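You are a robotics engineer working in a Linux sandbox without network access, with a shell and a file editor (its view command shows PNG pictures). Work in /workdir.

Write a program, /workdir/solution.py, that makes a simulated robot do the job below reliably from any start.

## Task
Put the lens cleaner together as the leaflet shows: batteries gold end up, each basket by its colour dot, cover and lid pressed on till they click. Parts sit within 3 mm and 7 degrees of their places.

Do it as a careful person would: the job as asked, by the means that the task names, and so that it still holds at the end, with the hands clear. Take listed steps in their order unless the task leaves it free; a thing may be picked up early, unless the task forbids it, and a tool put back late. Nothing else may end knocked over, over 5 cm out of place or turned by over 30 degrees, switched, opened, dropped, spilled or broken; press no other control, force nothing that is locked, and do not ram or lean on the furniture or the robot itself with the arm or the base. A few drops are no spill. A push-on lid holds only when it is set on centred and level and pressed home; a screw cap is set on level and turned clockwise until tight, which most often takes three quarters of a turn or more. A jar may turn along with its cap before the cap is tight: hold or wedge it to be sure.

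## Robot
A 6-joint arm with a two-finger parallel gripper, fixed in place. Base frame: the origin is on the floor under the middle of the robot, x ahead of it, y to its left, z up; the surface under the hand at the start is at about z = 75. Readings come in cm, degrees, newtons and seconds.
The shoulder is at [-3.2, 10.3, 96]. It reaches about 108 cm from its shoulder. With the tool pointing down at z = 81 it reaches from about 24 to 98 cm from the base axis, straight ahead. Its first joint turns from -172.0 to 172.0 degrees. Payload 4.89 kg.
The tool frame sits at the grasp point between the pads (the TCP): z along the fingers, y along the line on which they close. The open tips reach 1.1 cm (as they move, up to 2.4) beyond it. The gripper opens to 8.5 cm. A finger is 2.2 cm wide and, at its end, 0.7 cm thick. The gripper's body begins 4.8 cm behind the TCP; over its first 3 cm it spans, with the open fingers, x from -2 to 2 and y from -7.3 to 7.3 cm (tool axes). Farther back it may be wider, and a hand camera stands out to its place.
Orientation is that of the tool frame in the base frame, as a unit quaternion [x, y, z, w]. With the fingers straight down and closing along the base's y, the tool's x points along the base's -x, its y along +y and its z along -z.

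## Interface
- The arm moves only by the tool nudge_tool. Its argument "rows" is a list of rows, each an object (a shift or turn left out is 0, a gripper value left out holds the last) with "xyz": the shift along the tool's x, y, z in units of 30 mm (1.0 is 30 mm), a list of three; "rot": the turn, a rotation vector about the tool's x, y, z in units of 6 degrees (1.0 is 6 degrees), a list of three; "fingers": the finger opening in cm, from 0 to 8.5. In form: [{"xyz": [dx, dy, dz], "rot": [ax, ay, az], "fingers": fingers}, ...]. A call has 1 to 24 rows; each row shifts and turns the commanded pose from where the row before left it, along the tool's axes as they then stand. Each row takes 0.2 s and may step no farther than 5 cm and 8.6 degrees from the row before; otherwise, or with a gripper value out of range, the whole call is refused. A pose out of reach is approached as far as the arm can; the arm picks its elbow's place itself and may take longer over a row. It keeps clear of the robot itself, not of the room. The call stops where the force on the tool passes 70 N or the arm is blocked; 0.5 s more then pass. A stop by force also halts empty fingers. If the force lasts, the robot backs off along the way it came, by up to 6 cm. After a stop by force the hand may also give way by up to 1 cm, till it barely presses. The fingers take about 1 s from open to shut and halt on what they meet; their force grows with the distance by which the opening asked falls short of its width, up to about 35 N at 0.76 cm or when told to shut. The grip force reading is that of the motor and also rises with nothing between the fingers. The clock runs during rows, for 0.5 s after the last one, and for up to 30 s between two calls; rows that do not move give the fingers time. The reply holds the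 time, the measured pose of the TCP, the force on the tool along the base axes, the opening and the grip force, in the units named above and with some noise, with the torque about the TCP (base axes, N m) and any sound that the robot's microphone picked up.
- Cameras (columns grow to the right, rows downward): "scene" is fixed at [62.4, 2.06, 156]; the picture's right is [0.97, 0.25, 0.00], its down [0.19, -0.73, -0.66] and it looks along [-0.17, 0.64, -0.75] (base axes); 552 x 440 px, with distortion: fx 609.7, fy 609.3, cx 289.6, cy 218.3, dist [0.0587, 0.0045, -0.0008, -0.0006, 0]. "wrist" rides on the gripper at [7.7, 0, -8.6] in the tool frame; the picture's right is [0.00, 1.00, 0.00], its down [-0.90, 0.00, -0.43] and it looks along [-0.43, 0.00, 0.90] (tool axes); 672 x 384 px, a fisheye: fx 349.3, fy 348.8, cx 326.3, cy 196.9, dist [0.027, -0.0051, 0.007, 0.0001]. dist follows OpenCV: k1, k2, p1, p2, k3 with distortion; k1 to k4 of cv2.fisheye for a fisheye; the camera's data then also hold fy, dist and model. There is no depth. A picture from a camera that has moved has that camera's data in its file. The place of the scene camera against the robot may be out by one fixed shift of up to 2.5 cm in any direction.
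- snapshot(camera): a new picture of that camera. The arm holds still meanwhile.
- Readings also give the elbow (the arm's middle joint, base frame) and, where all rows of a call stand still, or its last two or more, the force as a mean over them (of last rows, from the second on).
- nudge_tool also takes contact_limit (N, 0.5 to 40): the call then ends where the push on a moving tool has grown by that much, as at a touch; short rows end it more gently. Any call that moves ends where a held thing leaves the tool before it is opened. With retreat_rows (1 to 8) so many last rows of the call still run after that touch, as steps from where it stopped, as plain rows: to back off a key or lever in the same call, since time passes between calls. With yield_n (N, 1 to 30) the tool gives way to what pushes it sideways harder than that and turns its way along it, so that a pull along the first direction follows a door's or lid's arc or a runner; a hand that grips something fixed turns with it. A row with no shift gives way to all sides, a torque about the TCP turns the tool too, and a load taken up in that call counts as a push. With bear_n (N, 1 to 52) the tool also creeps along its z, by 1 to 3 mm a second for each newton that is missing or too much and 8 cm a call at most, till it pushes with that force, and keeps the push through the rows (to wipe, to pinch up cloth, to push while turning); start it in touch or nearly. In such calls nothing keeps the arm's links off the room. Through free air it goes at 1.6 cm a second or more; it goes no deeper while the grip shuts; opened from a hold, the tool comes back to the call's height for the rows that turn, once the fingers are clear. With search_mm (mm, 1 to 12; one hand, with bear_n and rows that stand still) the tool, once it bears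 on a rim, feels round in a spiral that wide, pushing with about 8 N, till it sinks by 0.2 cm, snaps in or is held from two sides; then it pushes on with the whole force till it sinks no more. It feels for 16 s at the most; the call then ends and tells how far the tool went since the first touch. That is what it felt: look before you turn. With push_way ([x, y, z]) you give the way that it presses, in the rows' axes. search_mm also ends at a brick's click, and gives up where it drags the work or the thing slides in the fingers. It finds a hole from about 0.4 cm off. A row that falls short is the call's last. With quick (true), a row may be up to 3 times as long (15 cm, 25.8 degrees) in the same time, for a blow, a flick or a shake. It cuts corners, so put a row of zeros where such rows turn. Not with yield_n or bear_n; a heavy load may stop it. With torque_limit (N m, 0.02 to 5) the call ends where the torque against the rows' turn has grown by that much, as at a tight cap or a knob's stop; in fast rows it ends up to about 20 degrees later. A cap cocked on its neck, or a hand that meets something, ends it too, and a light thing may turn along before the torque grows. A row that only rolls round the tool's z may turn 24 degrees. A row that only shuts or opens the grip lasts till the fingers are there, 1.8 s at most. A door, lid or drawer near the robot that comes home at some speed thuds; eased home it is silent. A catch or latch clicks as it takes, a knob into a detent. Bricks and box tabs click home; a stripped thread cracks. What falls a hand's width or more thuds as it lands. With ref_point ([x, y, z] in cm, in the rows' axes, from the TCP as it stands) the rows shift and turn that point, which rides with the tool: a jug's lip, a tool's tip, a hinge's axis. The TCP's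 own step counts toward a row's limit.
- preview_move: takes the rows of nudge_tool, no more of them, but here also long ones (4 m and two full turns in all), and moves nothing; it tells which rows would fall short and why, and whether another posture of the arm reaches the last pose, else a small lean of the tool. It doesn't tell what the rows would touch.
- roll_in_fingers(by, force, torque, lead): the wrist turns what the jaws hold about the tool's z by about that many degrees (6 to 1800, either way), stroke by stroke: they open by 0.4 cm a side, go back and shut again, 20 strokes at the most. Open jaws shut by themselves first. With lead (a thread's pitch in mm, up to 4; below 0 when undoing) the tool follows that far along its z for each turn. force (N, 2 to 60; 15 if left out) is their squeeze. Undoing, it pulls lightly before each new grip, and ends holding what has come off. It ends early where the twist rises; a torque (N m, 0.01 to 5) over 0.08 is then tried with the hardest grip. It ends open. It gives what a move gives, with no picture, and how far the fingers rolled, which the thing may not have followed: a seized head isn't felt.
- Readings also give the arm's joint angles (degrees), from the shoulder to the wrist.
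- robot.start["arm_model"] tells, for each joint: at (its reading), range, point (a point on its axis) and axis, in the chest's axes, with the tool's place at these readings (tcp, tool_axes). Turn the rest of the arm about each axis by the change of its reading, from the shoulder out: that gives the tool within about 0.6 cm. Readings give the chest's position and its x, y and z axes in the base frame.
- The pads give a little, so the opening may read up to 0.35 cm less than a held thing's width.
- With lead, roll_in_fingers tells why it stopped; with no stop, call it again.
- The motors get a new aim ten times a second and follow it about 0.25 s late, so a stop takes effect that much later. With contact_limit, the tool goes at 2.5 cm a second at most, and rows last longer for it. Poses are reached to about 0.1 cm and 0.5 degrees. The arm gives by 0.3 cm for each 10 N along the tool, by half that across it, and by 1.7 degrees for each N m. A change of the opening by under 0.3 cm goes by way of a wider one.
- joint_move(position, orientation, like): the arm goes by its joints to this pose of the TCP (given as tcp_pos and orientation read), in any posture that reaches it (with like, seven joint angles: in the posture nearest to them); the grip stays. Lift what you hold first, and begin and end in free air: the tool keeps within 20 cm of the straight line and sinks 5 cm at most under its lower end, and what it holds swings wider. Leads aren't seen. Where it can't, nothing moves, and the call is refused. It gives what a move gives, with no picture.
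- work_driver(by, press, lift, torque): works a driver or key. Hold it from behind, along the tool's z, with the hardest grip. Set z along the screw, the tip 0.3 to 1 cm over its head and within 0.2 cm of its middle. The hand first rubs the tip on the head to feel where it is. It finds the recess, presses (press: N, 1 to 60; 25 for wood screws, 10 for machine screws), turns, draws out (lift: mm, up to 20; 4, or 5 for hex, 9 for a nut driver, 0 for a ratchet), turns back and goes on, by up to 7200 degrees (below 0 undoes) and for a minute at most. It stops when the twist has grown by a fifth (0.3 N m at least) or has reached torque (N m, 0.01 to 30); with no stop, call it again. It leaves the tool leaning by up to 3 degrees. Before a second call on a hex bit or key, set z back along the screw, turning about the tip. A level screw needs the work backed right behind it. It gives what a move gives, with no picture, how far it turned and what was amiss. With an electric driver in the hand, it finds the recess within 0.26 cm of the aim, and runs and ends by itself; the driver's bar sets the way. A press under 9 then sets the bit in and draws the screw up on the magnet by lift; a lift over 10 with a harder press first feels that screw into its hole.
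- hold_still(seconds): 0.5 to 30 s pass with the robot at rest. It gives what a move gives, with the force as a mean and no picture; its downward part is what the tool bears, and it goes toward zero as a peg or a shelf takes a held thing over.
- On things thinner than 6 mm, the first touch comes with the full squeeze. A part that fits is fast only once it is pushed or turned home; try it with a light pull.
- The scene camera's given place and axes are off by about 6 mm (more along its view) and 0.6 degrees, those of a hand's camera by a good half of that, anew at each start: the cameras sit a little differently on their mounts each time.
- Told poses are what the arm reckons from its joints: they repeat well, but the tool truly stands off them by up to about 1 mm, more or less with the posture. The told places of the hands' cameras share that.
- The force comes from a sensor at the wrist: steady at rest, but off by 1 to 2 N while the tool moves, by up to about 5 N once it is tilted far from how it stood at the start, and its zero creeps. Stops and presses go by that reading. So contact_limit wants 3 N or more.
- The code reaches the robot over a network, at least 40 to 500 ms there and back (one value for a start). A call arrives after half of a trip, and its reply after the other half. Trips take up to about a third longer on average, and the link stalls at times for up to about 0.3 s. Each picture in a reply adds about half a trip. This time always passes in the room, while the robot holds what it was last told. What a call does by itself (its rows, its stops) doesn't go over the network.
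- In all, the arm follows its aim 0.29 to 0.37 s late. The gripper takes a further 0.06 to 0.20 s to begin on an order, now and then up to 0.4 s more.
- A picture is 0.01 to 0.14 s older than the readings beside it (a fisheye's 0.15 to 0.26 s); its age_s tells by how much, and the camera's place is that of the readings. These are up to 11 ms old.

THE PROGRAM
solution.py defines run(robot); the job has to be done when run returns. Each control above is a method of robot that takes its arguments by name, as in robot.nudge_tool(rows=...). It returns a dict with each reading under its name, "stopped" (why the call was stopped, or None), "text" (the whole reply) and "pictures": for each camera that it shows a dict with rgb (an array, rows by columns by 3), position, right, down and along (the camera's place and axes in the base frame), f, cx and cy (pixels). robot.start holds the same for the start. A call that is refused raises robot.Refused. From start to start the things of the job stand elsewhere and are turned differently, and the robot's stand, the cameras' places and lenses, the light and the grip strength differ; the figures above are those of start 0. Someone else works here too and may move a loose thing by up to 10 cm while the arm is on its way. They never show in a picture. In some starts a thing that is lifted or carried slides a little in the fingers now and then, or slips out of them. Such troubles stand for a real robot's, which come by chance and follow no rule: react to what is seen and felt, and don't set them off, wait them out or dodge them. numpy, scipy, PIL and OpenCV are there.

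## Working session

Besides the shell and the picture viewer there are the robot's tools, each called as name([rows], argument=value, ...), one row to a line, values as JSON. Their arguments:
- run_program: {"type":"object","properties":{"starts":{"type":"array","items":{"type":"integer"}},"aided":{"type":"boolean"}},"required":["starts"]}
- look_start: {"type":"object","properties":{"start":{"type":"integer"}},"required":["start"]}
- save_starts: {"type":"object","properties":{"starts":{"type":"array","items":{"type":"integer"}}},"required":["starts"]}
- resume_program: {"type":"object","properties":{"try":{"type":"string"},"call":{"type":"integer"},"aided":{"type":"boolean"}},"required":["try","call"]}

Start 0 reads:
time_s: 0.0
tcp_pos: [39.17, 47.85, 110.2]
orientation: [0.0, 1.0, 0.0, 0.001]
force: [0.0, 0.0, 0.0]
ft_torque: [0.0, 0.0, 0.0]
gripper_width: 8.51
gripper_force: 0.0
joint angles: [42.0, 10.3, 0.0, 84.7, 95.1, 90.0, 42.0]
elbow: [11.21, 5.58, 137.79]
chest position: [-0.0, -0.01, 95.99]
chest axes: [[1.0, 0.0, 0.0], [0.0, 1.0, 0.0], [0.0, 0.0, 1.0]]
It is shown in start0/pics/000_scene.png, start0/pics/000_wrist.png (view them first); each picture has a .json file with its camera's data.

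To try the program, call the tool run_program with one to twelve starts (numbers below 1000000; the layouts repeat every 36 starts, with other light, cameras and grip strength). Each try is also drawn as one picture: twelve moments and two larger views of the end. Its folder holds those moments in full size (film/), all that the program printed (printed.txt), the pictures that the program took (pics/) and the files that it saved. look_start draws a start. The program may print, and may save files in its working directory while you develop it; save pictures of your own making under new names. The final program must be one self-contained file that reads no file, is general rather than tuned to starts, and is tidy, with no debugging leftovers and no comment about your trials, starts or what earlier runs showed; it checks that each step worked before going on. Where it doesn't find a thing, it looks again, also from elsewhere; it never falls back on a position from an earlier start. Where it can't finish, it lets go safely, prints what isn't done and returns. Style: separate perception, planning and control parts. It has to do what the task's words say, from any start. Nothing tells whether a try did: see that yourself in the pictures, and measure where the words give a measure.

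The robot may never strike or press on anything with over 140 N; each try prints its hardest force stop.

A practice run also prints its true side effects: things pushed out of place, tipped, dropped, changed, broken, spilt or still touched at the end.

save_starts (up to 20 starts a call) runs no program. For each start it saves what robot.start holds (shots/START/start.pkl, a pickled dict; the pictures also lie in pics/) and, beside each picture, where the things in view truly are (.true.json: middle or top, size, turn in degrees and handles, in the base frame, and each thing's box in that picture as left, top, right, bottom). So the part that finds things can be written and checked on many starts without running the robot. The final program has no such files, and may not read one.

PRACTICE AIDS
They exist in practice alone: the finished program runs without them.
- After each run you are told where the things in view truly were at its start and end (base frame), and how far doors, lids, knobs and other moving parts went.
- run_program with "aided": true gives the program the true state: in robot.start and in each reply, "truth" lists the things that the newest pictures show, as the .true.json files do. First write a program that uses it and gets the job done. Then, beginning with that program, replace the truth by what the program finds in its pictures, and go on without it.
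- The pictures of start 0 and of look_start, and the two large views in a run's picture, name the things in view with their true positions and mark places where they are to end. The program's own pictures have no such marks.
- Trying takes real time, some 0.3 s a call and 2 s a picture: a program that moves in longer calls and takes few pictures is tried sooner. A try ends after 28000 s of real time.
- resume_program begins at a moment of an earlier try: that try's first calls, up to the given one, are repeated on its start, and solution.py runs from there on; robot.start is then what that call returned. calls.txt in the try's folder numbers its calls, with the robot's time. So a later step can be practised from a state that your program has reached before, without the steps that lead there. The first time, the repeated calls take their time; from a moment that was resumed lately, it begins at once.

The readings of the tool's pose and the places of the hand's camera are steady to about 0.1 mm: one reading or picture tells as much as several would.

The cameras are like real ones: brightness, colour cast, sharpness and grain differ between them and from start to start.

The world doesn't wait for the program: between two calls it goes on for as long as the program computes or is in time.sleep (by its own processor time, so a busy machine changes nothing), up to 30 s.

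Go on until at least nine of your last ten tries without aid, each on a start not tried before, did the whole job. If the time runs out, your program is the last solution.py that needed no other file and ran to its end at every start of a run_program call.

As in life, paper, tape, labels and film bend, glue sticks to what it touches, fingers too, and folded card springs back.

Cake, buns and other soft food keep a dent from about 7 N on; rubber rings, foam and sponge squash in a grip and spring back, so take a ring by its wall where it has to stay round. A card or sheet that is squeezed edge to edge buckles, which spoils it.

```bash
cd /workdir && ls -laR . | head -50 && cat start0/pics/*.json; nproc; free -g; python3 -V
```

```text
.:
total 16
drwxr-xr-x  4 agent agent 4096 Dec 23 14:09 .
drwxr-xr-x 22 root  root  4096 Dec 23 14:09 ..
drwxr-xr-x  2 agent agent 4096 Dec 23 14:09 pics
drwxr-xr-x  3 agent agent 4096 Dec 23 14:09 start0

./pics:
total 8
drwxr-xr-x 2 agent agent 4096 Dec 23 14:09 .
drwxr-xr-x 4 agent agent 4096 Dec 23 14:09 ..

./start0:
total 12
drwxr-xr-x 3 agent agent 4096 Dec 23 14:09 .
drwxr-xr-x 4 agent agent 4096 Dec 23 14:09 ..
drwxr-xr-x 2 agent agent 4096 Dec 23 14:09 pics

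./start0/pics:
total 676
drwxr-xr-x 2 agent agent   4096 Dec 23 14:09 .
drwxr-xr-x 3 agent agent   4096 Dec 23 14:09 ..
-rw-r--r-- 1 agent agent    270 Jan  1  1970 000_scene.json
-rw-r--r-- 1 agent agent 331719 Jan  1  1970 000_scene.png
-rw-r--r-- 1 agent agent    265 Jan  1  1970 000_wrist.json
-rw-r--r-- 1 agent agent 342822 Jan  1  1970 000_wrist.png
{"position": [62.4, 2.06, 156.0], "right": [0.9679, 0.2512, 0.0], "down": [0.1883, -0.7255, -0.662], "along": [-0.1663, 0.6408, -0.7495], "f": 609.7, "cx": 289.6, "cy": 218.3, "fy": 609.3, "dist": [0.0587, 0.0045, -0.0008, -0.0006, 0], "model": "radial", "age_s": 0.015}{"position": [31.55, 47.83, 118.8], "right": [0.0007, 1.0, 0.001], "down": [0.9029, -0.0011, 0.4299], "along": [0.4299, 0.0006, -0.9029], "f": 349.3, "cx": 326.3, "cy": 196.9, "fy": 348.8, "dist": [0.027, -0.0051, 0.007, 0.0001], "model": "fisheye", "age_s": 0.232}2
               total        used        free      shared  buff/cache   available
Mem:               3           0           3           0           0           3
Swap:              0           0           0
Python 3.13.15
```

View /workdir/start0/pics/000_scene.png

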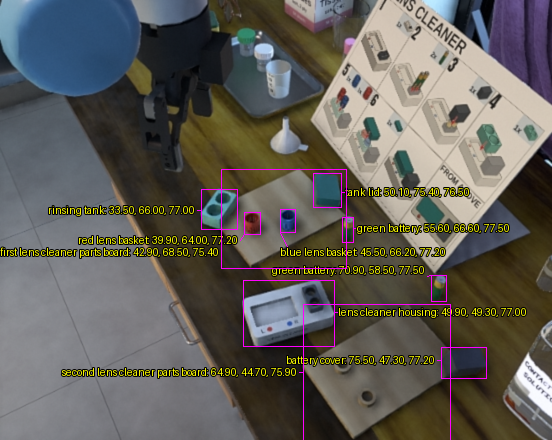

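View /workdir/start0/pics/000_wrist.png

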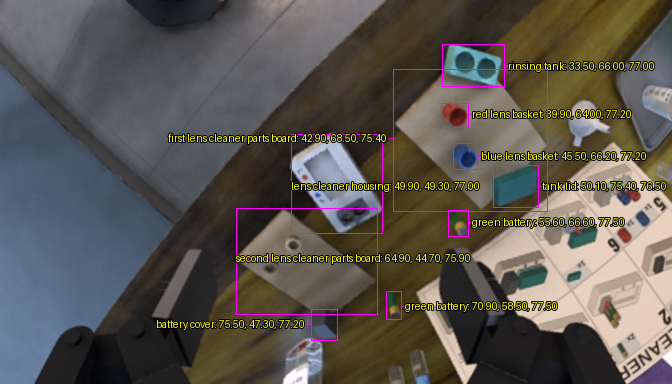

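save_starts(starts=[0,1,2,3,4,5,6,7,8,9,10,11,12,13,14,15,16,17,18,19])

```text
shots/0: start.pkl, pics/000_scene.true.json, pics/000_wrist.true.json
shots/1: start.pkl, pics/000_scene.true.json, pics/000_wrist.true.json
shots/2: start.pkl, pics/000_scene.true.json, pics/000_wrist.true.json
shots/3: start.pkl, pics/000_scene.true.json, pics/000_wrist.true.json
shots/4: start.pkl, pics/000_scene.true.json, pics/000_wrist.true.json
shots/5: start.pkl, pics/000_scene.true.json, pics/000_wrist.true.json
shots/6: start.pkl, pics/000_scene.true.json, pics/000_wrist.true.json
shots/7: start.pkl, pics/000_scene.true.json, pics/000_wrist.true.json
shots/8: start.pkl, pics/000_scene.true.json, pics/000_wrist.true.json
shots/9: start.pkl, pics/000_scene.true.json, pics/000_wrist.true.json
shots/10: start.pkl, pics/000_scene.true.json, pics/000_wrist.true.json
shots/11: start.pkl, pics/000_scene.true.json, pics/000_wrist.true.json
shots/12: start.pkl, pics/000_scene.true.json, pics/000_wrist.true.json
shots/13: start.pkl, pics/000_scene.true.json, pics/000_wrist.true.json
shots/14: start.pkl, pics/000_scene.true.json, pics/000_wrist.true.json
shots/15: start.pkl, pics/000_scene.true.json, pics/000_wrist.true.json
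shots/16: start.pkl, pics/000_scene.true.json, pics/000_wrist.true.json
shots/17: start.pkl, pics/000_scene.true.json, pics/000_wrist.true.json
shots/18: start.pkl, pics/000_scene.true.json, pics/000_wrist.true.json
shots/19: start.pkl, pics/000_scene.true.json, pics/000_wrist.true.json
```

look_start(start=1)

```text
time_s: 0.0
tcp_pos: [55.96, -2.2, 107.16]
orientation: [0.001, 1.0, 0.0, -0.001]
force: [0.0, 0.0, 0.0]
ft_torque: [0.0, 0.0, 0.0]
gripper_width: 8.5
gripper_force: 0.1
joint angles: [-18.0, -0.5, 0.0, 100.9, 100.4, 90.0, -18.0]
elbow: [5.9, 0.78, 138.48]
chest position: [0.01, -0.02, 96.01]
chest axes: [[1.0, 0.0, 0.0], [0.0, 1.0, 0.0], [0.0, 0.0, 1.0]]
pictures: runs/002_start1/pics/000_scene.png, runs/002_start1/pics/000_wrist.png
```

```bash
cd /workdir && ls -R shots/0 runs; cat shots/0/pics/000_scene.true.json; echo; python3 -c "
import pickle
d=pickle.load(open('shots/0/start.pkl','rb'))
for k,v in d.items():
    if k=='pictures':
        for c,p in v.items(): print(c,{a:(b if a!='rgb' else b.shape) for a,b in p.items()})
    else: print(k,v)
"; pip list 2>/dev/null; which gcc g++ cc
```

```text
runs:
002_start1

runs/002_start1:
pics

runs/002_start1/pics:
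000_scene.json
000_scene.png
000_wrist.json
000_wrist.png

shots/0:
pics
start.pkl

shots/0/pics:
000_scene.json
000_scene.png
000_scene.true.json
000_wrist.json
000_wrist.png
000_wrist.true.json
{"time_s": 0.0, "things": [{"name": "lens cleaner housing", "centre": [49.9, 49.3, 77.0], "size": [12.2, 7.0, 4.0], "yaw": 32.0, "tilt": 0, "foot_top_z": [75.0, 79.0], "box": [243, 280, 334, 346]}, {"name": "green battery", "centre": [55.6, 66.6, 77.5], "size": [1.4, 1.4, 5.0], "yaw": -50.0, "tilt": 0, "foot_top_z": [75.0, 80.0], "box": [342, 217, 353, 242]}, {"name": "green battery", "centre": [70.9, 58.5, 77.5], "size": [1.4, 1.4, 5.0], "yaw": -150.0, "tilt": 0, "foot_top_z": [75.0, 80.0], "box": [431, 275, 446, 301]}, {"name": "rinsing tank", "centre": [33.5, 66.0, 77.0], "size": [6.4, 3.6, 2.4], "yaw": 81.0, "tilt": 0, "foot_top_z": [75.8, 78.2], "box": [201, 189, 237, 229]}, {"name": "red lens basket", "centre": [39.9, 64.0, 77.2], "size": [2.5, 2.5, 2.8], "yaw": -11.0, "tilt": 0, "foot_top_z": [75.8, 78.6], "box": [244, 212, 260, 234]}, {"name": "blue lens basket", "centre": [45.5, 66.2, 77.2], "size": [2.5, 2.5, 2.8], "yaw": -42.0, "tilt": 0, "foot_top_z": [75.8, 78.6], "box": [280, 209, 295, 232]}, {"name": "battery cover", "centre": [75.5, 47.3, 77.2], "size": [2.8, 4.7, 3.2], "yaw": 115.0, "tilt": 14, "foot_top_z": [75.0, 79.3], "box": [441, 347, 486, 378]}, {"name": "tank lid", "centre": [50.1, 75.4, 76.5], "size": [6.9, 4.1, 1.7], "yaw": -73.0, "tilt": 12, "foot_top_z": [75.0, 78.1], "box": [313, 173, 341, 207]}, {"name": "first lens cleaner parts board", "centre": [42.9, 68.5, 75.4], "size": [14.0, 19.0, 0.8], "yaw": -42.0, "tilt": 0, "foot_top_z": [75.0, 75.8], "box": [221, 169, 346, 268]}, {"name": "second lens cleaner parts board", "centre": [64.9, 44.7, 75.9], "size":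 [12.0, 19.0, 1.8], "yaw": -43.0, "tilt": 0, "foot_top_z": [75.0, 76.8], "box": [303, 304, 450, 440]}]}
stopped None
text time_s: 0.0
tcp_pos: [39.17, 47.85, 110.2]
orientation: [0.0, 1.0, 0.0, 0.001]
force: [0.0, 0.0, 0.0]
ft_torque: [0.0, 0.0, 0.0]
gripper_width: 8.51
gripper_force: 0.0
joint angles: [42.0, 10.3, 0.0, 84.7, 95.1, 90.0, 42.0]
elbow: [11.21, 5.58, 137.79]
chest position: [-0.0, -0.01, 95.99]
chest axes: [[1.0, 0.0, 0.0], [0.0, 1.0, 0.0], [0.0, 0.0, 1.0]]
time_s 0.0
tcp_pos [39.17, 47.85, 110.2]
orientation [0.0, 1.0, 0.0, 0.001]
force [0.0, 0.0, 0.0]
ft_torque [0.0, 0.0, 0.0]
gripper_width 8.51
gripper_force 0.0
joint angles [42.0, 10.3, 0.0, 84.7, 95.1, 90.0, 42.0]
elbow [11.21, 5.58, 137.79]
chest position [-0.0, -0.01, 95.99]
chest axes [[1.0, 0.0, 0.0], [0.0, 1.0, 0.0], [0.0, 0.0, 1.0]]
scene {'position': array([ 62.4 ,   2.06, 156.  ]), 'right': array([0.9679, 0.2512, 0.    ]), 'down': array([ 0.1883, -0.7255, -0.662 ]), 'along': array([-0.1663,  0.6408, -0.7495]), 'f': 609.7, 'cx': 289.6, 'cy': 218.3, 'fy': 609.3, 'dist': array([ 0.0587,  0.0045, -0.0008, -0.0006,  0.    ]), 'model': 'radial', 'age_s': 0.015, 'rgb': (440, 552, 3)}
wrist {'position': array([ 31.55,  47.83, 118.8 ]), 'right': array([7.e-04, 1.e+00, 1.e-03]), 'down': array([ 0.9029, -0.0011,  0.4299]), 'along': array([ 4.299e-01,  6.000e-04, -9.029e-01]), 'f': 349.3, 'cx': 326.3, 'cy': 196.9, 'fy': 348.8, 'dist': array([ 0.027 , -0.0051,  0.007 ,  0.0001]), 'model': 'fisheye', 'age_s': 0.232, 'rgb': (384, 672, 3)}
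arm_model {'at': [41.97, 10.28, 0.0, 84.72, 95.06, 90.01, 41.98], 'range': [[-170.0, 170.0], [-95.0, 112.0], [0.0, 0.0], [2.0, 164.0], [-66.0, 273.0], [-170.0, 170.0], [-175.0, 175.0]], 'point': [[6.0, 0.0, 0.0], [-3.23, 10.26, 0.0], [-3.23, 10.26, 0.0], [11.17, 5.59, 41.82], [40.21, 31.71, 38.4], [31.71, 41.15, 38.4], [39.16, 47.84, 28.41]], 'axis': [[0.0, 0.0, 1.0], [-0.6687, 0.7435, 0.0], [0.0, 0.0, 0.0], [-0.6687, 0.7435, 0.0], [0.6687, -0.7435, 0.0], [-0.7435, -0.6687, -0.0012], [0.001, 0.0006, -1.0]], 'slides': [False, False, False, False, False, False, False], 'tcp': [39.17, 47.85, 14.21], 'tool_axes': [[-1.0, 0.0002, -0.001], [0.0002, 1.0, 0.0006], [0.001, 0.0006, -1.0]]}which: no gcc in (/usr/local/sbin:/usr/local/bin:/usr/sbin:/usr/bin:/sbin:/bin)
which: no g++ in (/usr/local/sbin:/usr/local/bin:/usr/sbin:/usr/bin:/sbin:/bin)
which: no cc in (/usr/local/sbin:/usr/local/bin:/usr/sbin:/usr/bin:/sbin:/bin)
```

View /workdir/runs/002_start1/pics/000_scene.png

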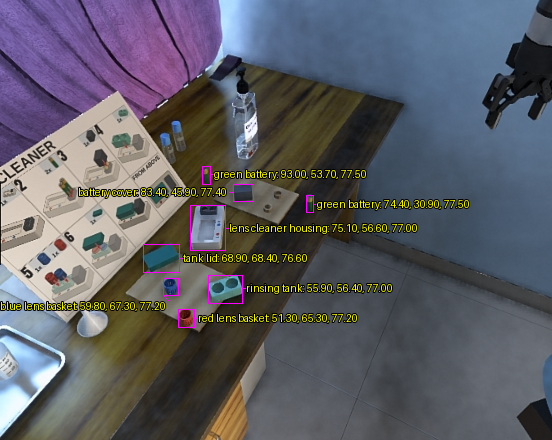

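save_starts(starts=[20,21,22,23,24,25,26,27,28,29,30,31,32,33,34,35])

```text
shots/20: start.pkl, pics/000_scene.true.json, pics/000_wrist.true.json
shots/21: start.pkl, pics/000_scene.true.json, pics/000_wrist.true.json
shots/22: start.pkl, pics/000_scene.true.json, pics/000_wrist.true.json
shots/23: start.pkl, pics/000_scene.true.json, pics/000_wrist.true.json
shots/24: start.pkl, pics/000_scene.true.json, pics/000_wrist.true.json
shots/25: start.pkl, pics/000_scene.true.json, pics/000_wrist.true.json
shots/26: start.pkl, pics/000_scene.true.json, pics/000_wrist.true.json
shots/27: start.pkl, pics/000_scene.true.json, pics/000_wrist.true.json
shots/28: start.pkl, pics/000_scene.true.json, pics/000_wrist.true.json
shots/29: start.pkl, pics/000_scene.true.json, pics/000_wrist.true.json
shots/30: start.pkl, pics/000_scene.true.json, pics/000_wrist.true.json
shots/31: start.pkl, pics/000_scene.true.json, pics/000_wrist.true.json
shots/32: start.pkl, pics/000_scene.true.json, pics/000_wrist.true.json
shots/33: start.pkl, pics/000_scene.true.json, pics/000_wrist.true.json
shots/34: start.pkl, pics/000_scene.true.json, pics/000_wrist.true.json
shots/35: start.pkl, pics/000_scene.true.json, pics/000_wrist.true.json
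```

```bash
cd /workdir && mkdir -p dev && cat > dev/tab.py <<'E'
import json,pickle,numpy as np
for s in range(36):
    d=pickle.load(open(f'shots/{s}/start.pkl','rb'))
    T={}
    th=json.load(open(f'shots/{s}/pics/000_scene.true.json'))['things']
    tw=json.load(open(f'shots/{s}/pics/000_wrist.true.json'))['things']
    p=d['pictures']['scene']
    print('==',s,'tcp',d['tcp_pos'],'cam',p['position'],p['f'],p['rgb'].shape,d['pictures']['wrist']['rgb'].shape,d['pictures']['wrist']['f'],len(th),len(tw),d['chest position'])
    for t in th:
        c=t['centre']
        print('   %-32s'%t['name'],c,t['size'],t['yaw'],t['tilt'],t['foot_top_z'],'r=%.0f'%np.hypot(c[0]-6,c[1]),{k:v for k,v in t.items() if k not in('name','centre','size','yaw','tilt','foot_top_z','box')})
E
python3 dev/tab.py > dev/tab.txt; head -130 dev/tab.txt; grep == dev/tab.txt
```

```text
== 0 tcp [39.17, 47.85, 110.2] cam [ 62.4    2.06 156.  ] 609.7 (440, 552, 3) (384, 672, 3) 349.3 10 10 [-0.0, -0.01, 95.99]
   lens cleaner housing             [49.9, 49.3, 77.0] [12.2, 7.0, 4.0] 32.0 0 [75.0, 79.0] r=66 {}
   green battery                    [55.6, 66.6, 77.5] [1.4, 1.4, 5.0] -50.0 0 [75.0, 80.0] r=83 {}
   green battery                    [70.9, 58.5, 77.5] [1.4, 1.4, 5.0] -150.0 0 [75.0, 80.0] r=87 {}
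   rinsing tank                     [33.5, 66.0, 77.0] [6.4, 3.6, 2.4] 81.0 0 [75.8, 78.2] r=72 {}
   red lens basket                  [39.9, 64.0, 77.2] [2.5, 2.5, 2.8] -11.0 0 [75.8, 78.6] r=72 {}
   blue lens basket                 [45.5, 66.2, 77.2] [2.5, 2.5, 2.8] -42.0 0 [75.8, 78.6] r=77 {}
   battery cover                    [75.5, 47.3, 77.2] [2.8, 4.7, 3.2] 115.0 14 [75.0, 79.3] r=84 {}
   tank lid                         [50.1, 75.4, 76.5] [6.9, 4.1, 1.7] -73.0 12 [75.0, 78.1] r=87 {}
   first lens cleaner parts board   [42.9, 68.5, 75.4] [14.0, 19.0, 0.8] -42.0 0 [75.0, 75.8] r=78 {}
   second lens cleaner parts board  [64.9, 44.7, 75.9] [12.0, 19.0, 1.8] -43.0 0 [75.0, 76.8] r=74 {}
== 1 tcp [55.96, -2.2, 107.16] cam [  1.77  60.71 156.1 ] 435.4 (440, 552, 3) (384, 672, 3) 349.3 8 8 [0.01, -0.02, 96.01]
   lens cleaner housing             [75.1, 56.6, 77.0] [12.2, 7.0, 4.0] -16.0 0 [75.0, 79.0] r=89 {}
   green battery                    [93.0, 53.7, 77.5] [1.4, 1.4, 5.0] -86.0 0 [75.0, 80.0] r=102 {}
   green battery                    [74.4, 30.9, 77.5] [1.4, 1.4, 5.0] 20.0 0 [75.0, 80.0] r=75 {}
   rinsing tank                     [55.9, 56.4, 77.0] [6.4, 3.6, 2.4] 95.0 0 [75.8, 78.2] r=75 {}
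   red lens basket                  [51.3, 65.3, 77.2] [2.5, 2.5, 2.8] 84.0 0 [75.8, 78.6] r=79 {}
   blue lens basket                 [59.8, 67.3, 77.2] [2.5, 2.5, 2.8] -132.0 0 [75.8, 78.6] r=86 {}
   battery cover                    [83.4, 45.9, 77.4] [2.8, 4.7, 3.2] -11.0 0 [75.8, 78.9] r=90 {}
   tank lid                         [68.9, 68.4, 76.6] [6.9, 4.1, 1.7] -74.0 0 [75.8, 77.4] r=93 {}
== 2 tcp [44.58, 46.6, 102.99] cam [ -2.97  85.41 141.29] 574.2 (440, 552, 3) (384, 672, 3) 349.3 14 14 [-0.0, 0.0, 96.0]
   lens cleaner housing             [49.2, 51.7, 77.0] [12.2, 7.0, 4.0] -124.0 0 [75.0, 79.0] r=67 {}
   green battery                    [67.1, 35.1, 77.5] [1.4, 1.4, 5.0] -120.0 0 [75.0, 80.0] r=70 {}
   green battery                    [73.6, 55.4, 77.5] [1.4, 1.4, 5.0] 144.0 0 [75.0, 80.0] r=87 {}
   rinsing tank                     [38.0, 58.2, 76.8] [6.4, 3.6, 2.4] -94.0 11 [75.0, 78.7] r=66 {}
   red lens basket                  [34.2, 68.7, 77.2] [2.5, 2.5, 2.8] 123.0 0 [75.8, 78.6] r=74 {}
   blue lens basket                 [40.0, 69.7, 77.2] [2.5, 2.5, 2.8] 91.0 0 [75.8, 78.6] r=78 {}
   battery cover                    [56.5, 61.1, 76.6] [2.8, 4.7, 3.2] -98.0 0 [75.0, 78.1] r=79 {}
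   tank lid                         [48.9, 69.7, 76.6] [6.9, 4.1, 1.7] 126.0 0 [75.8, 77.4] r=82 {}
   second lens cleaner parts board  [58.9, 42.2, 75.9] [12.0, 19.0, 1.8] -53.0 0 [75.0, 76.8] r=68 {}
   first lens cleaner parts board   [42.6, 68.4, 75.4] [14.0, 19.0, 0.8] -45.0 0 [75.0, 75.8] r=78 {}
== 0 tcp [39.17, 47.85, 110.2] cam [ 62.4    2.06 156.  ] 609.7 (440, 552, 3) (384, 672, 3) 349.3 10 10 [-0.0, -0.01, 95.99]
== 1 tcp [55.96, -2.2, 107.16] cam [  1.77  60.71 156.1 ] 435.4 (440, 552, 3) (384, 672, 3) 349.3 8 8 [0.01, -0.02, 96.01]
== 2 tcp [44.58, 46.6, 102.99] cam [ -2.97  85.41 141.29] 574.2 (440, 552, 3) (384, 672, 3) 349.3 14 14 [-0.0, 0.0, 96.0]Traceback (most recent call last):
  File "/workdir/dev/tab.py", line 11, in <module>
    print('   %-32s'%t['name'],c,t['size'],t['yaw'],t['tilt'],t['foot_top_z'],'r=%.0f'%np.hypot(c[0]-6,c[1]),{k:v for k,v in t.items() if k not in('name','centre','size','yaw','tilt','foot_top_z','box')})
                                 ~^^^^^^^^
KeyError: 'size'
```

```bash
cd /workdir && cat > dev/mont.py <<'E'
import pickle,numpy as np,cv2
for k in range(3):
    ims=[]
    for s in range(k*12,k*12+12):
        d=pickle.load(open(f'shots/{s}/start.pkl','rb'))
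        im=d['pictures']['scene']['rgb'][:,:,::-1].copy()
        im=cv2.resize(im,(552,440))
        cv2.putText(im,str(s),(5,25),0,0.9,(0,255,255),2)
        ims.append(im)
    cv2.imwrite(f'dev/m{k}.png',np.vstack([np.hstack(ims[i*4:i*4+4]) for i in range(3)]))
E
python3 dev/mont.py; python3 -c "
import cv2,scipy,numpy;print(cv2.__version__,scipy.__version__,numpy.__version__)
import importlib
for m in 'torch sklearn matplotlib numba mujoco jax skimage'.split():
    print(m, importlib.util.find_spec(m) is not None)
"
```

```text
4.12.0 1.16.1 2.3.5
torch False
sklearn False
matplotlib False
numba False
mujoco True
jax False
skimage False
```

View /workdir/dev/m0.png

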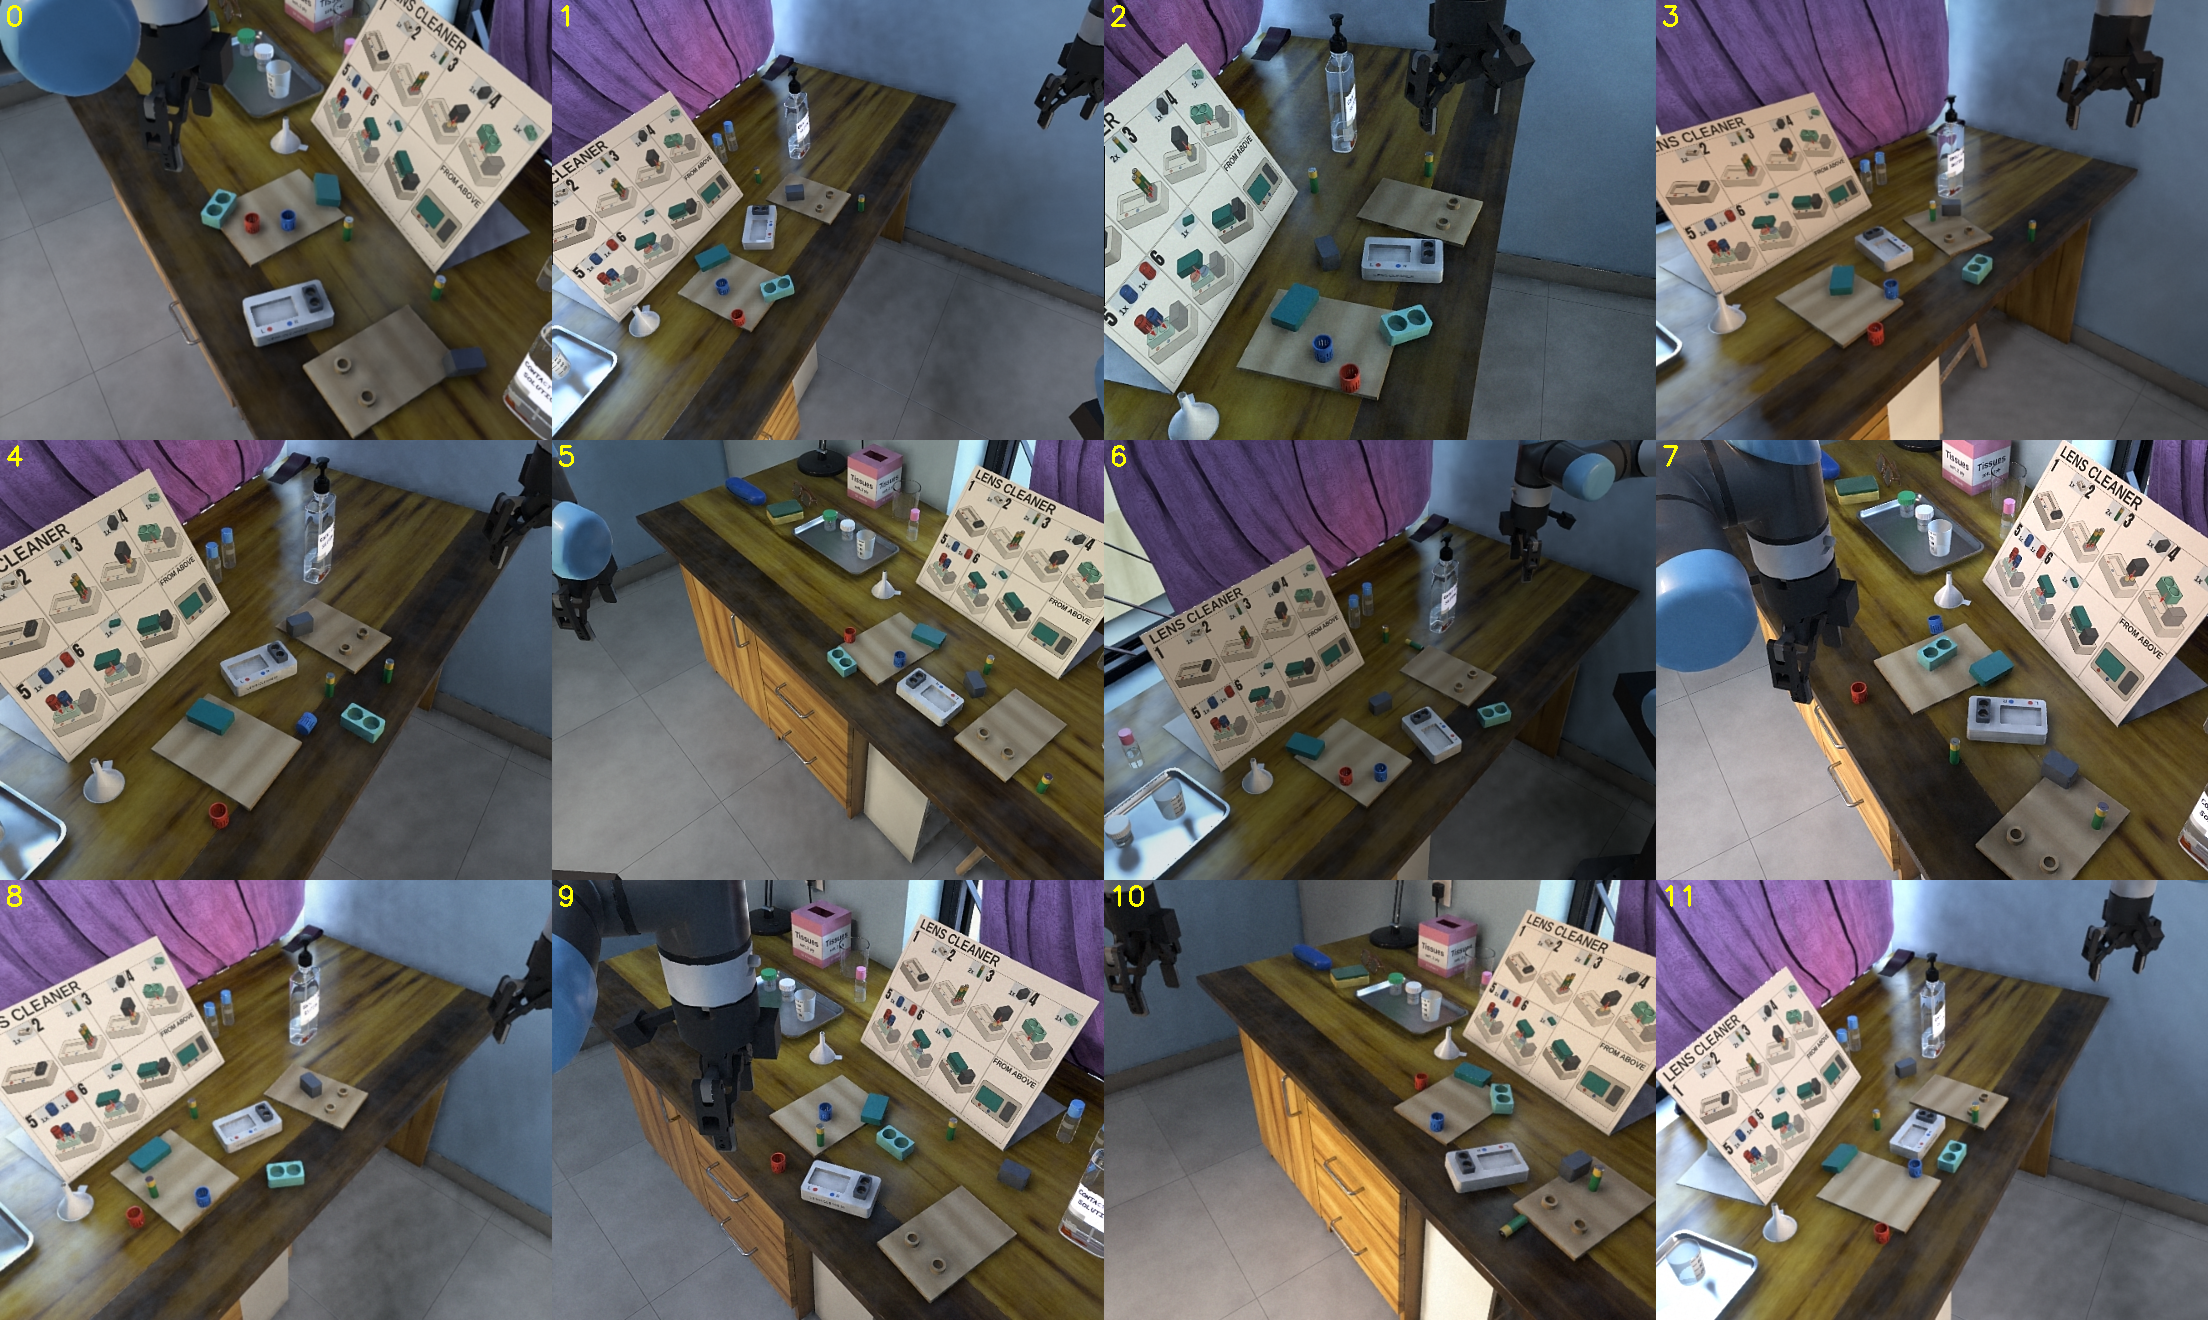

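```bash
cd /workdir && cat > dev/tab.py <<'E'
import json,pickle,numpy as np
short={'lens cleaner housing':'H','green battery':'bat','rinsing tank':'tank','red lens basket':'red','blue lens basket':'blue','battery cover':'cov','tank lid':'lid','first lens cleaner parts board':'B1','second lens cleaner parts board':'B2'}
other=set()
for s in range(36):
    d=pickle.load(open(f'shots/{s}/start.pkl','rb'))
    th=json.load(open(f'shots/{s}/pics/000_scene.true.json'))['things']
    p=d['pictures']['scene']
    o=[]
    for t in th:
        if t['name'] not in short: 
            if s<10: other.add(json.dumps(t))
            continue
        c=t['centre']
        o.append('%s(%.0f,%.0f,%.1f y%.0f%s r%.0f)'%(short[t['name']],c[0],c[1],t['foot_top_z'][0],t['yaw'],' T%d'%t['tilt'] if t['tilt'] else '',np.hypot(c[0]-6,c[1])))
    print(s,np.round(d['tcp_pos']),np.round(p['position']),p['f'],d['pictures']['wrist']['f'],d['chest position'][2],' '.join(o))
for o in other: print(o)
E
python3 dev/tab.py
```

```text
0 [ 39.  48. 110.] [ 62.   2. 156.] 609.7 349.3 95.99 H(50,49,75.0 y32 r66) bat(56,67,75.0 y-50 r83) bat(71,58,75.0 y-150 r87) tank(34,66,75.8 y81 r72) red(40,64,75.8 y-11 r72) blue(46,66,75.8 y-42 r77) cov(76,47,75.0 y115 T14 r84) lid(50,75,75.0 y-73 T12 r87) B1(43,68,75.0 y-42 r78) B2(65,45,75.0 y-43 r74)
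1 [ 56.  -2. 107.] [  2.  61. 156.] 435.4 349.3 96.01 H(75,57,75.0 y-16 r89) bat(93,54,75.0 y-86 r102) bat(74,31,75.0 y20 r75) tank(56,56,75.8 y95 r75) red(51,65,75.8 y84 r79) blue(60,67,75.8 y-132 r86) cov(83,46,75.8 y-11 r90) lid(69,68,75.8 y-74 r93)
2 [ 45.  47. 103.] [ -3.  85. 141.] 574.2 349.3 96.0 H(49,52,75.0 y-124 r67) bat(67,35,75.0 y-120 r70) bat(74,55,75.0 y144 r87) tank(38,58,75.0 y-94 T11 r66) red(34,69,75.8 y123 r74) blue(40,70,75.8 y91 r78) cov(56,61,75.0 y-98 r79) lid(49,70,75.8 y126 r82) B2(59,42,75.0 y-53 r68) B1(43,68,75.0 y-45 r78)
3 [ 49.  32. 108.] [-17.  62. 133.] 463.1 349.3 96.01 H(64,68,75.0 y34 r89) bat(76,56,75.8 y-65 r90) bat(67,35,75.0 y33 r70) tank(56,49,75.0 y144 r70) red(39,69,75.0 y171 r76) blue(50,66,75.8 y-48 r79) cov(79,52,75.8 y176 r90) lid(54,75,75.8 y-179 r89)
4 [ 53.  17. 102.] [ -3.  62. 146.] 539.1 349.3 96.0 H(65,54,75.0 y-72 r80) bat(58,32,75.0 y-11 r61) bat(57,43,75.0 y10 r67) tank(49,39,75.0 y-139 r59) red(38,64,75.0 y-82 r71) blue(51,48,74.8 y-132 T90 r66) cov(74,44,75.8 y15 r81) lid(55,63,75.8 y-130 r80) B2(72,38,75.0 y-52 r76)
5 [  7.  46. 101.] [ 50. -13. 158.] 506.5 349.3 96.01 H(64,53,75.0 y137 r78) bat(82,34,75.0 y91 r84) bat(76,62,75.0 y-86 r93) tank(45,61,75.0 y129 r73) red(47,68,75.8 y28 r79) blue(58,62,75.8 y-49 r81) cov(73,57,75.0 y18 r88) lid(64,70,75.8 y151 r91)
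6 [ 37. -36. 100.] [ 75.  73. 170.] 609.7 349.3 96.01 H(59,-11,75.0 y-64 r54) bat(59,-42,74.7 y46 T90 r67) bat(65,-44,75.0 y14 r74) tank(45,-16,75.0 y14 r42) red(77,-2,75.8 y-90 r71) blue(70,-2,75.8 y-40 r65) cov(69,-21,75.0 y-62 r66) lid(85,-11,75.8 y151 r80) B2(52,-30,75.0 y-135 r55)
7 [ 42.  48. 101.] [ 67.   3. 154.] 609.7 349.3 96.0 H(63,66,75.0 y-171 r87) bat(78,51,75.8 y-16 r88) bat(56,57,75.0 y-163 r76) tank(49,77,75.8 y-125 r88) red(38,65,75.0 y-128 r73) blue(46,84,74.8 y-20 T23 r94) cov(72,58,75.8 y65 r87) lid(58,76,75.2 y-128 T11 r92) B1(50,76,75.0 y-45 r87) B2(72,49,75.0 y-31 r82)
8 [ 56.   3. 104.] [ -1.  43. 150.] 490.5 349.3 96.01 H(66,47,75.0 y-64 r76) bat(51,63,75.8 y121 r77) bat(70,57,75.0 y-54 r86) tank(53,40,75.0 y-87 r62) red(46,65,75.0 y148 r77) blue(49,54,75.8 y74 r69) cov(76,33,75.8 y-59 r77) lid(60,65,75.8 y-44 r84) B2(75,32,75.0 y-36 r76)
9 [ 43.  26. 110.] [ 55. -14. 152.] 541.9 349.3 96.0 H(53,42,75.0 y-16 r63) bat(73,57,75.0 y-178 r88) bat(49,52,75.8 y166 r68) tank(62,54,75.0 y-43 r78) red(42,47,75.0 y-99 r59) blue(49,60,75.8 y127 r74) cov(83,47,75.0 y-122 r90) lid(58,62,75.8 y76 r81)
10 [ -5.  54. 104.] [ 40. -10. 140.] 522.7 349.3 95.99 H(45,54,75.0 y-158 r67) bat(62,52,75.8 y-122 r77) bat(50,43,74.7 y137 T90 r61) tank(48,73,75.8 y97 r84) red(32,76,75.0 y-53 r81) blue(36,63,75.8 y-115 r70) cov(60,56,75.8 y132 r77) lid(42,80,75.8 y-28 r88)
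11 [ 56.  21. 107.] [-34.  87. 162.] 609.7 349.3 95.99 H(58,60,75.0 y-45 r80) bat(64,68,75.0 y92 r89) bat(58,48,75.8 y-143 r71) tank(49,56,75.0 y-44 r71) red(35,74,75.0 y-37 r80) blue(47,64,75.8 y166 r76) cov(81,56,75.0 y-165 r94) lid(56,77,75.0 y-45 T14 r92) B2(67,48,75.0 y-49 r78)
12 [ 41.  48. 103.] [ 58. -24. 134.] 609.7 349.3 96.0 H(58,53,75.0 y-46 r75) bat(79,37,75.0 y175 r81) bat(67,33,75.8 y118 r69) tank(54,44,75.0 y129 r66) red(46,66,75.8 y-122 r77) blue(53,61,75.8 y29 r77) cov(66,59,75.0 y60 r84) lid(57,68,75.0 y147 T10 r85) B1(46,64,75.0 y-46 r76) B2(68,43,75.0 y-45 r76)
13 [ 40.  26. 110.] [ 83.   3. 158.] 555.5 349.3 96.0 H(72,53,75.0 y-45 r85) bat(76,32,75.0 y88 r77) bat(66,42,75.0 y128 r73) tank(56,54,75.0 y-166 T12 r74) red(54,72,75.0 y49 r87) blue(63,64,75.8 y40 r86) cov(84,54,75.0 y-146 T14 r94) lid(68,68,75.8 y59 r92)
14 [ 13.  51. 110.] [  6.  78. 160.] 595.1 349.3 96.01 H(66,54,75.0 y25 r81) bat(70,46,75.0 y-83 r79) bat(52,52,75.0 y-23 r69) tank(79,60,75.0 y-141 r94) red(48,69,75.8 y148 r80) blue(59,57,74.5 y46 T90 r78) cov(83,46,75.8 y-61 r89) lid(58,76,75.8 y138 r92)
15 [ 38.  48. 100.] [ 52.  -8. 135.] 609.7 349.3 96.0 H(44,54,75.0 y-147 r66) bat(55,68,75.0 y47 r84) bat(55,52,74.7 y-141 T90 r72) tank(36,66,75.8 y-161 r72) red(41,83,75.8 y77 r90) blue(48,70,75.8 y-47 r82) cov(63,48,75.8 y-171 r75) lid(51,75,75.8 y-69 r87) B1(42,73,75.0 y-37 r81) B2(63,47,75.0 y-51 r74)
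16 [ 33.  37. 100.] [-11.  73. 145.] 495.3 349.3 96.0 H(35,47,75.0 y-43 r55) bat(60,30,75.8 y107 r62) bat(76,38,75.0 y-134 r80) tank(48,42,75.0 y-159 r59) red(36,61,75.8 y-73 r69) blue(42,54,75.8 y11 r64) cov(57,57,75.0 y41 r77) lid(48,69,75.8 y-75 r81) B1(44,62,75.0 y-49 r73) B2(61,38,75.0 y-34 r67)
17 [ 53.  14. 105.] [ 81.   4. 159.] 554.9 349.3 95.99 H(61,50,75.0 y-68 r74) bat(83,44,75.8 y50 r89) bat(92,54,75.0 y-141 r102) tank(48,55,75.0 y175 r69) red(60,68,75.8 y-16 r87) blue(57,62,75.8 y-160 r80) cov(72,59,75.0 y165 r88) lid(68,69,75.0 y-58 T9 r93)
18 [ 19.  44. 101.] [ -2. 101. 146.] 485.1 349.3 96.0 H(62,64,75.0 y85 r85) bat(49,60,75.0 y167 r73) bat(61,49,75.0 y-93 r74) tank(52,53,75.0 y95 r70) red(41,73,75.8 y42 r81) blue(49,71,75.8 y-18 r83) cov(75,56,75.8 y85 r89) lid(53,84,75.8 y84 r96)
19 [ 53.  18. 107.] [-27.  51. 140.] 533.9 349.3 96.01 H(40,51,75.0 y-120 r62) bat(42,39,75.0 y-36 r53) bat(69,43,75.0 y-16 r76) tank(26,72,75.0 y23 T10 r74) red(34,69,75.8 y-139 r74) blue(39,66,75.8 y-50 r74) cov(57,50,75.8 y-65 r71) lid(44,71,75.8 y-126 r80) B2(57,44,75.0 y-44 r68)
20 [ 57.  14. 102.] [ -2.  66. 139.] 499.2 349.3 96.0 H(65,46,75.0 y25 r75) bat(72,64,75.0 y37 r92) bat(92,29,75.0 y152 r91) tank(48,66,75.0 y-10 T8 r79) red(51,53,75.0 y31 r69) blue(65,60,75.8 y-41 r84) cov(92,52,75.0 y104 T11 r100) lid(63,69,75.8 y-78 r89)
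21 [ 46.  23. 106.] [  0.  53. 153.] 491.4 349.3 96.0 H(58,49,75.0 y35 r72) bat(84,37,75.0 y115 r86) bat(63,26,75.0 y7 r63) tank(66,59,75.0 y26 r85) red(45,72,74.5 y-131 T90 r81) blue(43,55,75.8 y42 r67) cov(74,45,75.8 y-98 r82) lid(59,65,75.8 y-175 r84) B2(70,38,75.0 y-39 r74)
22 [ 60.  13. 109.] [-50.  60. 164.] 609.7 349.3 96.01 H(49,59,75.0 y2 r73) bat(69,38,75.0 y149 r73) bat(55,38,75.0 y-27 r62) tank(39,72,75.8 y-125 r79) red(30,72,75.8 y-19 r76) blue(48,72,75.8 y-27 r83) cov(66,54,75.8 y76 r81) lid(46,78,75.8 y-45 r88)
23 [ 41.  25. 103.] [-16.  45. 140.] 548.9 349.3 96.0 H(60,54,75.0 y-47 r76) bat(74,56,75.0 y109 r88) bat(66,38,75.8 y124 r71) tank(51,45,75.0 y119 r64) red(38,57,74.7 y81 T27 r66) blue(48,54,74.5 y-135 T90 r68) cov(74,42,75.8 y34 r80) lid(47,70,75.8 y65 r81) B2(69,38,75.0 y-45 r73)
24 [  3.  44. 107.] [ 62.  11. 156.] 487.5 349.3 96.0 H(52,58,75.0 y-134 r74) bat(46,45,75.0 y112 r61) bat(65,56,75.8 y74 r82) tank(42,60,75.0 y-149 r70) red(30,76,75.0 y35 r80) blue(45,68,75.8 y132 r78) cov(58,71,75.0 y145 r88) lid(46,77,75.8 y-49 r86)
25 [ 56.   2. 104.] [-29. 100. 152.] 609.7 349.3 96.0 H(67,54,75.0 y-128 r82) bat(64,62,75.0 y65 r85) bat(56,39,75.0 y-131 r64) tank(49,41,75.0 y156 r59) red(40,59,75.8 y76 r68) blue(60,58,74.5 y50 T90 r79) cov(82,42,75.0 y-66 T16 r87) lid(56,67,75.8 y81 r84)
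26 [ 53.  32. 106.] [  0.  70. 152.] 495.3 349.3 96.01 H(54,50,75.0 y-65 r70) bat(79,30,75.0 y-83 r79) bat(68,31,75.0 y-108 r70) tank(33,64,75.0 y128 r69) red(40,68,75.8 y146 r76) blue(56,66,75.8 y78 r83) cov(66,65,75.0 y143 r89) lid(54,76,75.8 y-118 r90) B2(74,47,75.0 y-46 r83)
27 [ 34.  32. 107.] [  2.  63. 151.] 515.8 349.3 96.01 H(88,23,75.0 y68 r85) bat(89,45,75.0 y41 r95) bat(74,54,75.0 y111 r87) tank(61,45,75.0 y-70 r71) red(44,64,74.5 y-127 T90 r74) blue(52,56,75.8 y-70 r72) cov(79,46,75.8 y-154 r86) lid(64,66,75.8 y130 r88)
28 [ 52.  20. 101.] [ 10.  68. 154.] 516.7 349.3 96.02 H(65,54,75.0 y-108 r80) bat(87,41,75.0 y150 r91) bat(77,56,75.0 y-50 r91) tank(57,61,75.8 y130 r80) red(51,77,74.5 y46 T90 r89) blue(57,72,75.8 y0 r88) cov(74,46,75.8 y11 r82) lid(66,75,75.0 y159 T11 r96) B2(74,42,75.0 y-45 r80)
29 [ 55.  19. 101.] [ -8.  73. 146.] 502.2 349.3 96.02 H(47,36,75.0 y153 r55) bat(68,48,75.0 y165 r79) bat(66,53,75.0 y-60 r80) tank(37,59,75.8 y-67 r67) red(37,49,74.8 y-43 T90 r58) blue(52,57,75.8 y56 r73) cov(75,44,75.0 y118 T15 r82) lid(48,66,75.8 y-67 r78) B2(68,36,75.0 y-45 r72)
30 [ 59.  19. 101.] [ -7.  75. 136.] 517.6 349.3 96.0 H(58,54,75.0 y39 r75) bat(67,42,75.0 y-179 r74) bat(48,59,75.0 y108 r72) tank(46,78,75.0 y26 T15 r88) red(54,75,75.8 y48 r89) blue(44,63,75.0 y89 r74) cov(71,64,75.0 y-106 r92) lid(59,78,75.8 y-45 r94) B2(78,50,75.0 y-28 r88)
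31 [  5.  56. 106.] [-14.  85. 145.] 609.7 349.3 96.01 H(50,58,75.0 y-130 r73) bat(55,53,75.0 y117 r73) bat(73,58,75.0 y159 r89) tank(32,53,75.0 y-42 r59) red(37,70,75.8 y177 r76) blue(40,57,75.0 y39 T90 r67) cov(56,45,75.8 y-83 r67) lid(42,73,75.8 y-47 r81)
32 [ 54.  16. 104.] [-22.  56. 188.] 609.7 349.3 96.0 H(58,55,75.0 y42 r76) bat(64,34,75.8 y151 r67) bat(56,34,75.0 y-151 r61) tank(48,46,75.0 y-63 r62) red(28,52,75.0 y-107 r57) blue(38,57,75.8 y-152 r65) cov(65,51,75.0 y65 T12 r78) lid(49,61,75.8 y91 r74) B2(67,41,75.0 y-39 r74)
33 [  4.  63. 107.] [ 68.  -7. 143.] 559.7 349.3 95.99 H(50,49,75.0 y-152 r66) bat(58,58,75.0 y18 r77) bat(66,35,75.8 y-158 r70) tank(32,60,75.0 y-151 r66) red(43,69,75.8 y-34 r78) blue(36,55,75.0 y120 r63) cov(71,57,75.0 y146 T20 r87) lid(55,69,75.8 y38 r85)
34 [ 53.  19. 109.] [ -0.  53. 143.] 520.1 349.3 96.0 H(63,44,75.0 y-66 r72) bat(54,49,75.8 y150 r68) bat(65,31,75.0 y-88 r67) tank(54,35,75.0 y162 r60) red(54,58,75.8 y110 r75) blue(49,40,75.0 y-153 r59) cov(78,37,75.8 y39 r81) lid(60,64,75.8 y164 r84)
35 [ 36.  37. 106.] [ 58.  -2. 153.] 609.7 349.3 95.99 H(54,48,75.0 y-40 r68) bat(35,48,75.0 y6 r56) bat(73,48,75.0 y38 r83) tank(50,38,75.0 y82 r58) red(35,53,74.8 y-14 T23 r61) blue(42,55,75.8 y110 r65) cov(62,52,75.0 y123 r76) lid(44,68,75.8 y138 r78) B1(43,61,75.0 y-45 r71) B2(65,35,75.0 y-37 r68)
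{"name": "screw pump", "centre": [92.2, 36.2, 86.5], "size": [3.1, 3.1, 21.6], "yaw": -38.0, "tilt": 0, "foot_top_z": [75.7, 97.3], "box": [313, 35, 330, 54]}
{"name": "pump head", "centre": [85.0, 43.4, 99.8], "moves": "slides", "axis": [0.0, 0.0, -1.0], "now": -0.0, "shut_open": [0.0, 1.3], "box": [225, 13, 240, 35]}
{"name": "screw pump", "centre": [50.3, -49.8, 86.5], "size": [3.1, 3.1, 21.6], "yaw": -128.0, "tilt": 0, "foot_top_z": [75.7, 97.3], "box": [335, 106, 349, 121]}
{"name": "screw pump", "centre": [85.2, 43.3, 86.5], "size": [3.1, 3.1, 21.6], "yaw": -38.0, "tilt": 0, "foot_top_z": [75.7, 97.3], "box": [225, 32, 244, 53]}
{"name": "pump head", "centre": [92.0, 36.3, 99.8], "moves": "slides", "axis": [0.0, 0.0, -1.0], "now": -0.0, "shut_open": [0.0, 1.3], "box": [315, 16, 330, 37]}
{"name": "lens solution bottle", "centre": [85.2, 43.3, 85.6], "size": [8.2, 4.3, 21.2], "yaw": -38.0, "tilt": 0, "foot_top_z": [75.0, 96.2], "box": [221, 51, 253, 153]}
{"name": "bottle cap", "centre": [72.5, -51.9, 82.4], "size": [2.3, 2.3, 2.0], "yaw": -125.0, "tilt": 0, "foot_top_z": [81.4, 83.4], "box": [245, 159, 254, 168]}
{"name": "blue flip lid", "centre": [72.4, -51.8, 83.7], "moves": "turns", "axis": [0.57, 0.82, 0.0], "pivot": [73.4, -52.5, 83.4], "now": -0.0, "shut_open": [0.0, 150.0], "box": [244, 155, 255, 161]}
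{"name": "pump head", "centre": [50.5, -49.6, 99.8], "moves": "slides", "axis": [0.0, 0.0, -1.0], "now": -0.0, "shut_open": [0.0, 1.3], "box": [337, 93, 349, 108]}
{"name": "bottle cap", "centre": [68.7, -56.8, 82.4], "size": [2.3, 2.3, 2.0], "yaw": -160.0, "tilt": 0, "foot_top_z": [81.4, 83.4], "box": [259, 147, 268, 156]}
{"name": "lens cleaner leaflet", "centre": [66.4, 79.9, 88.3], "size": [42.0, 19.3, 26.5], "yaw": -45.0, "tilt": 0, "foot_top_z": [75.0, 101.5], "box": [-1, 42, 194, 396]}
{"name": "lens solution bottle", "centre": [50.3, -49.8, 85.6], "size": [8.2, 4.3, 21.2], "yaw": -128.0, "tilt": 0, "foot_top_z": [75.0, 96.2], "box": [326, 119, 355, 193]}
{"name": "blue flip lid", "centre": [68.7, -56.8, 83.7], "moves": "turns", "axis": [0.94, 0.34, 0.0], "pivot": [69.2, -58.0, 83.4], "now": -0.0, "shut_open": [0.0, 150.0], "box": [259, 142, 268, 149]}
```

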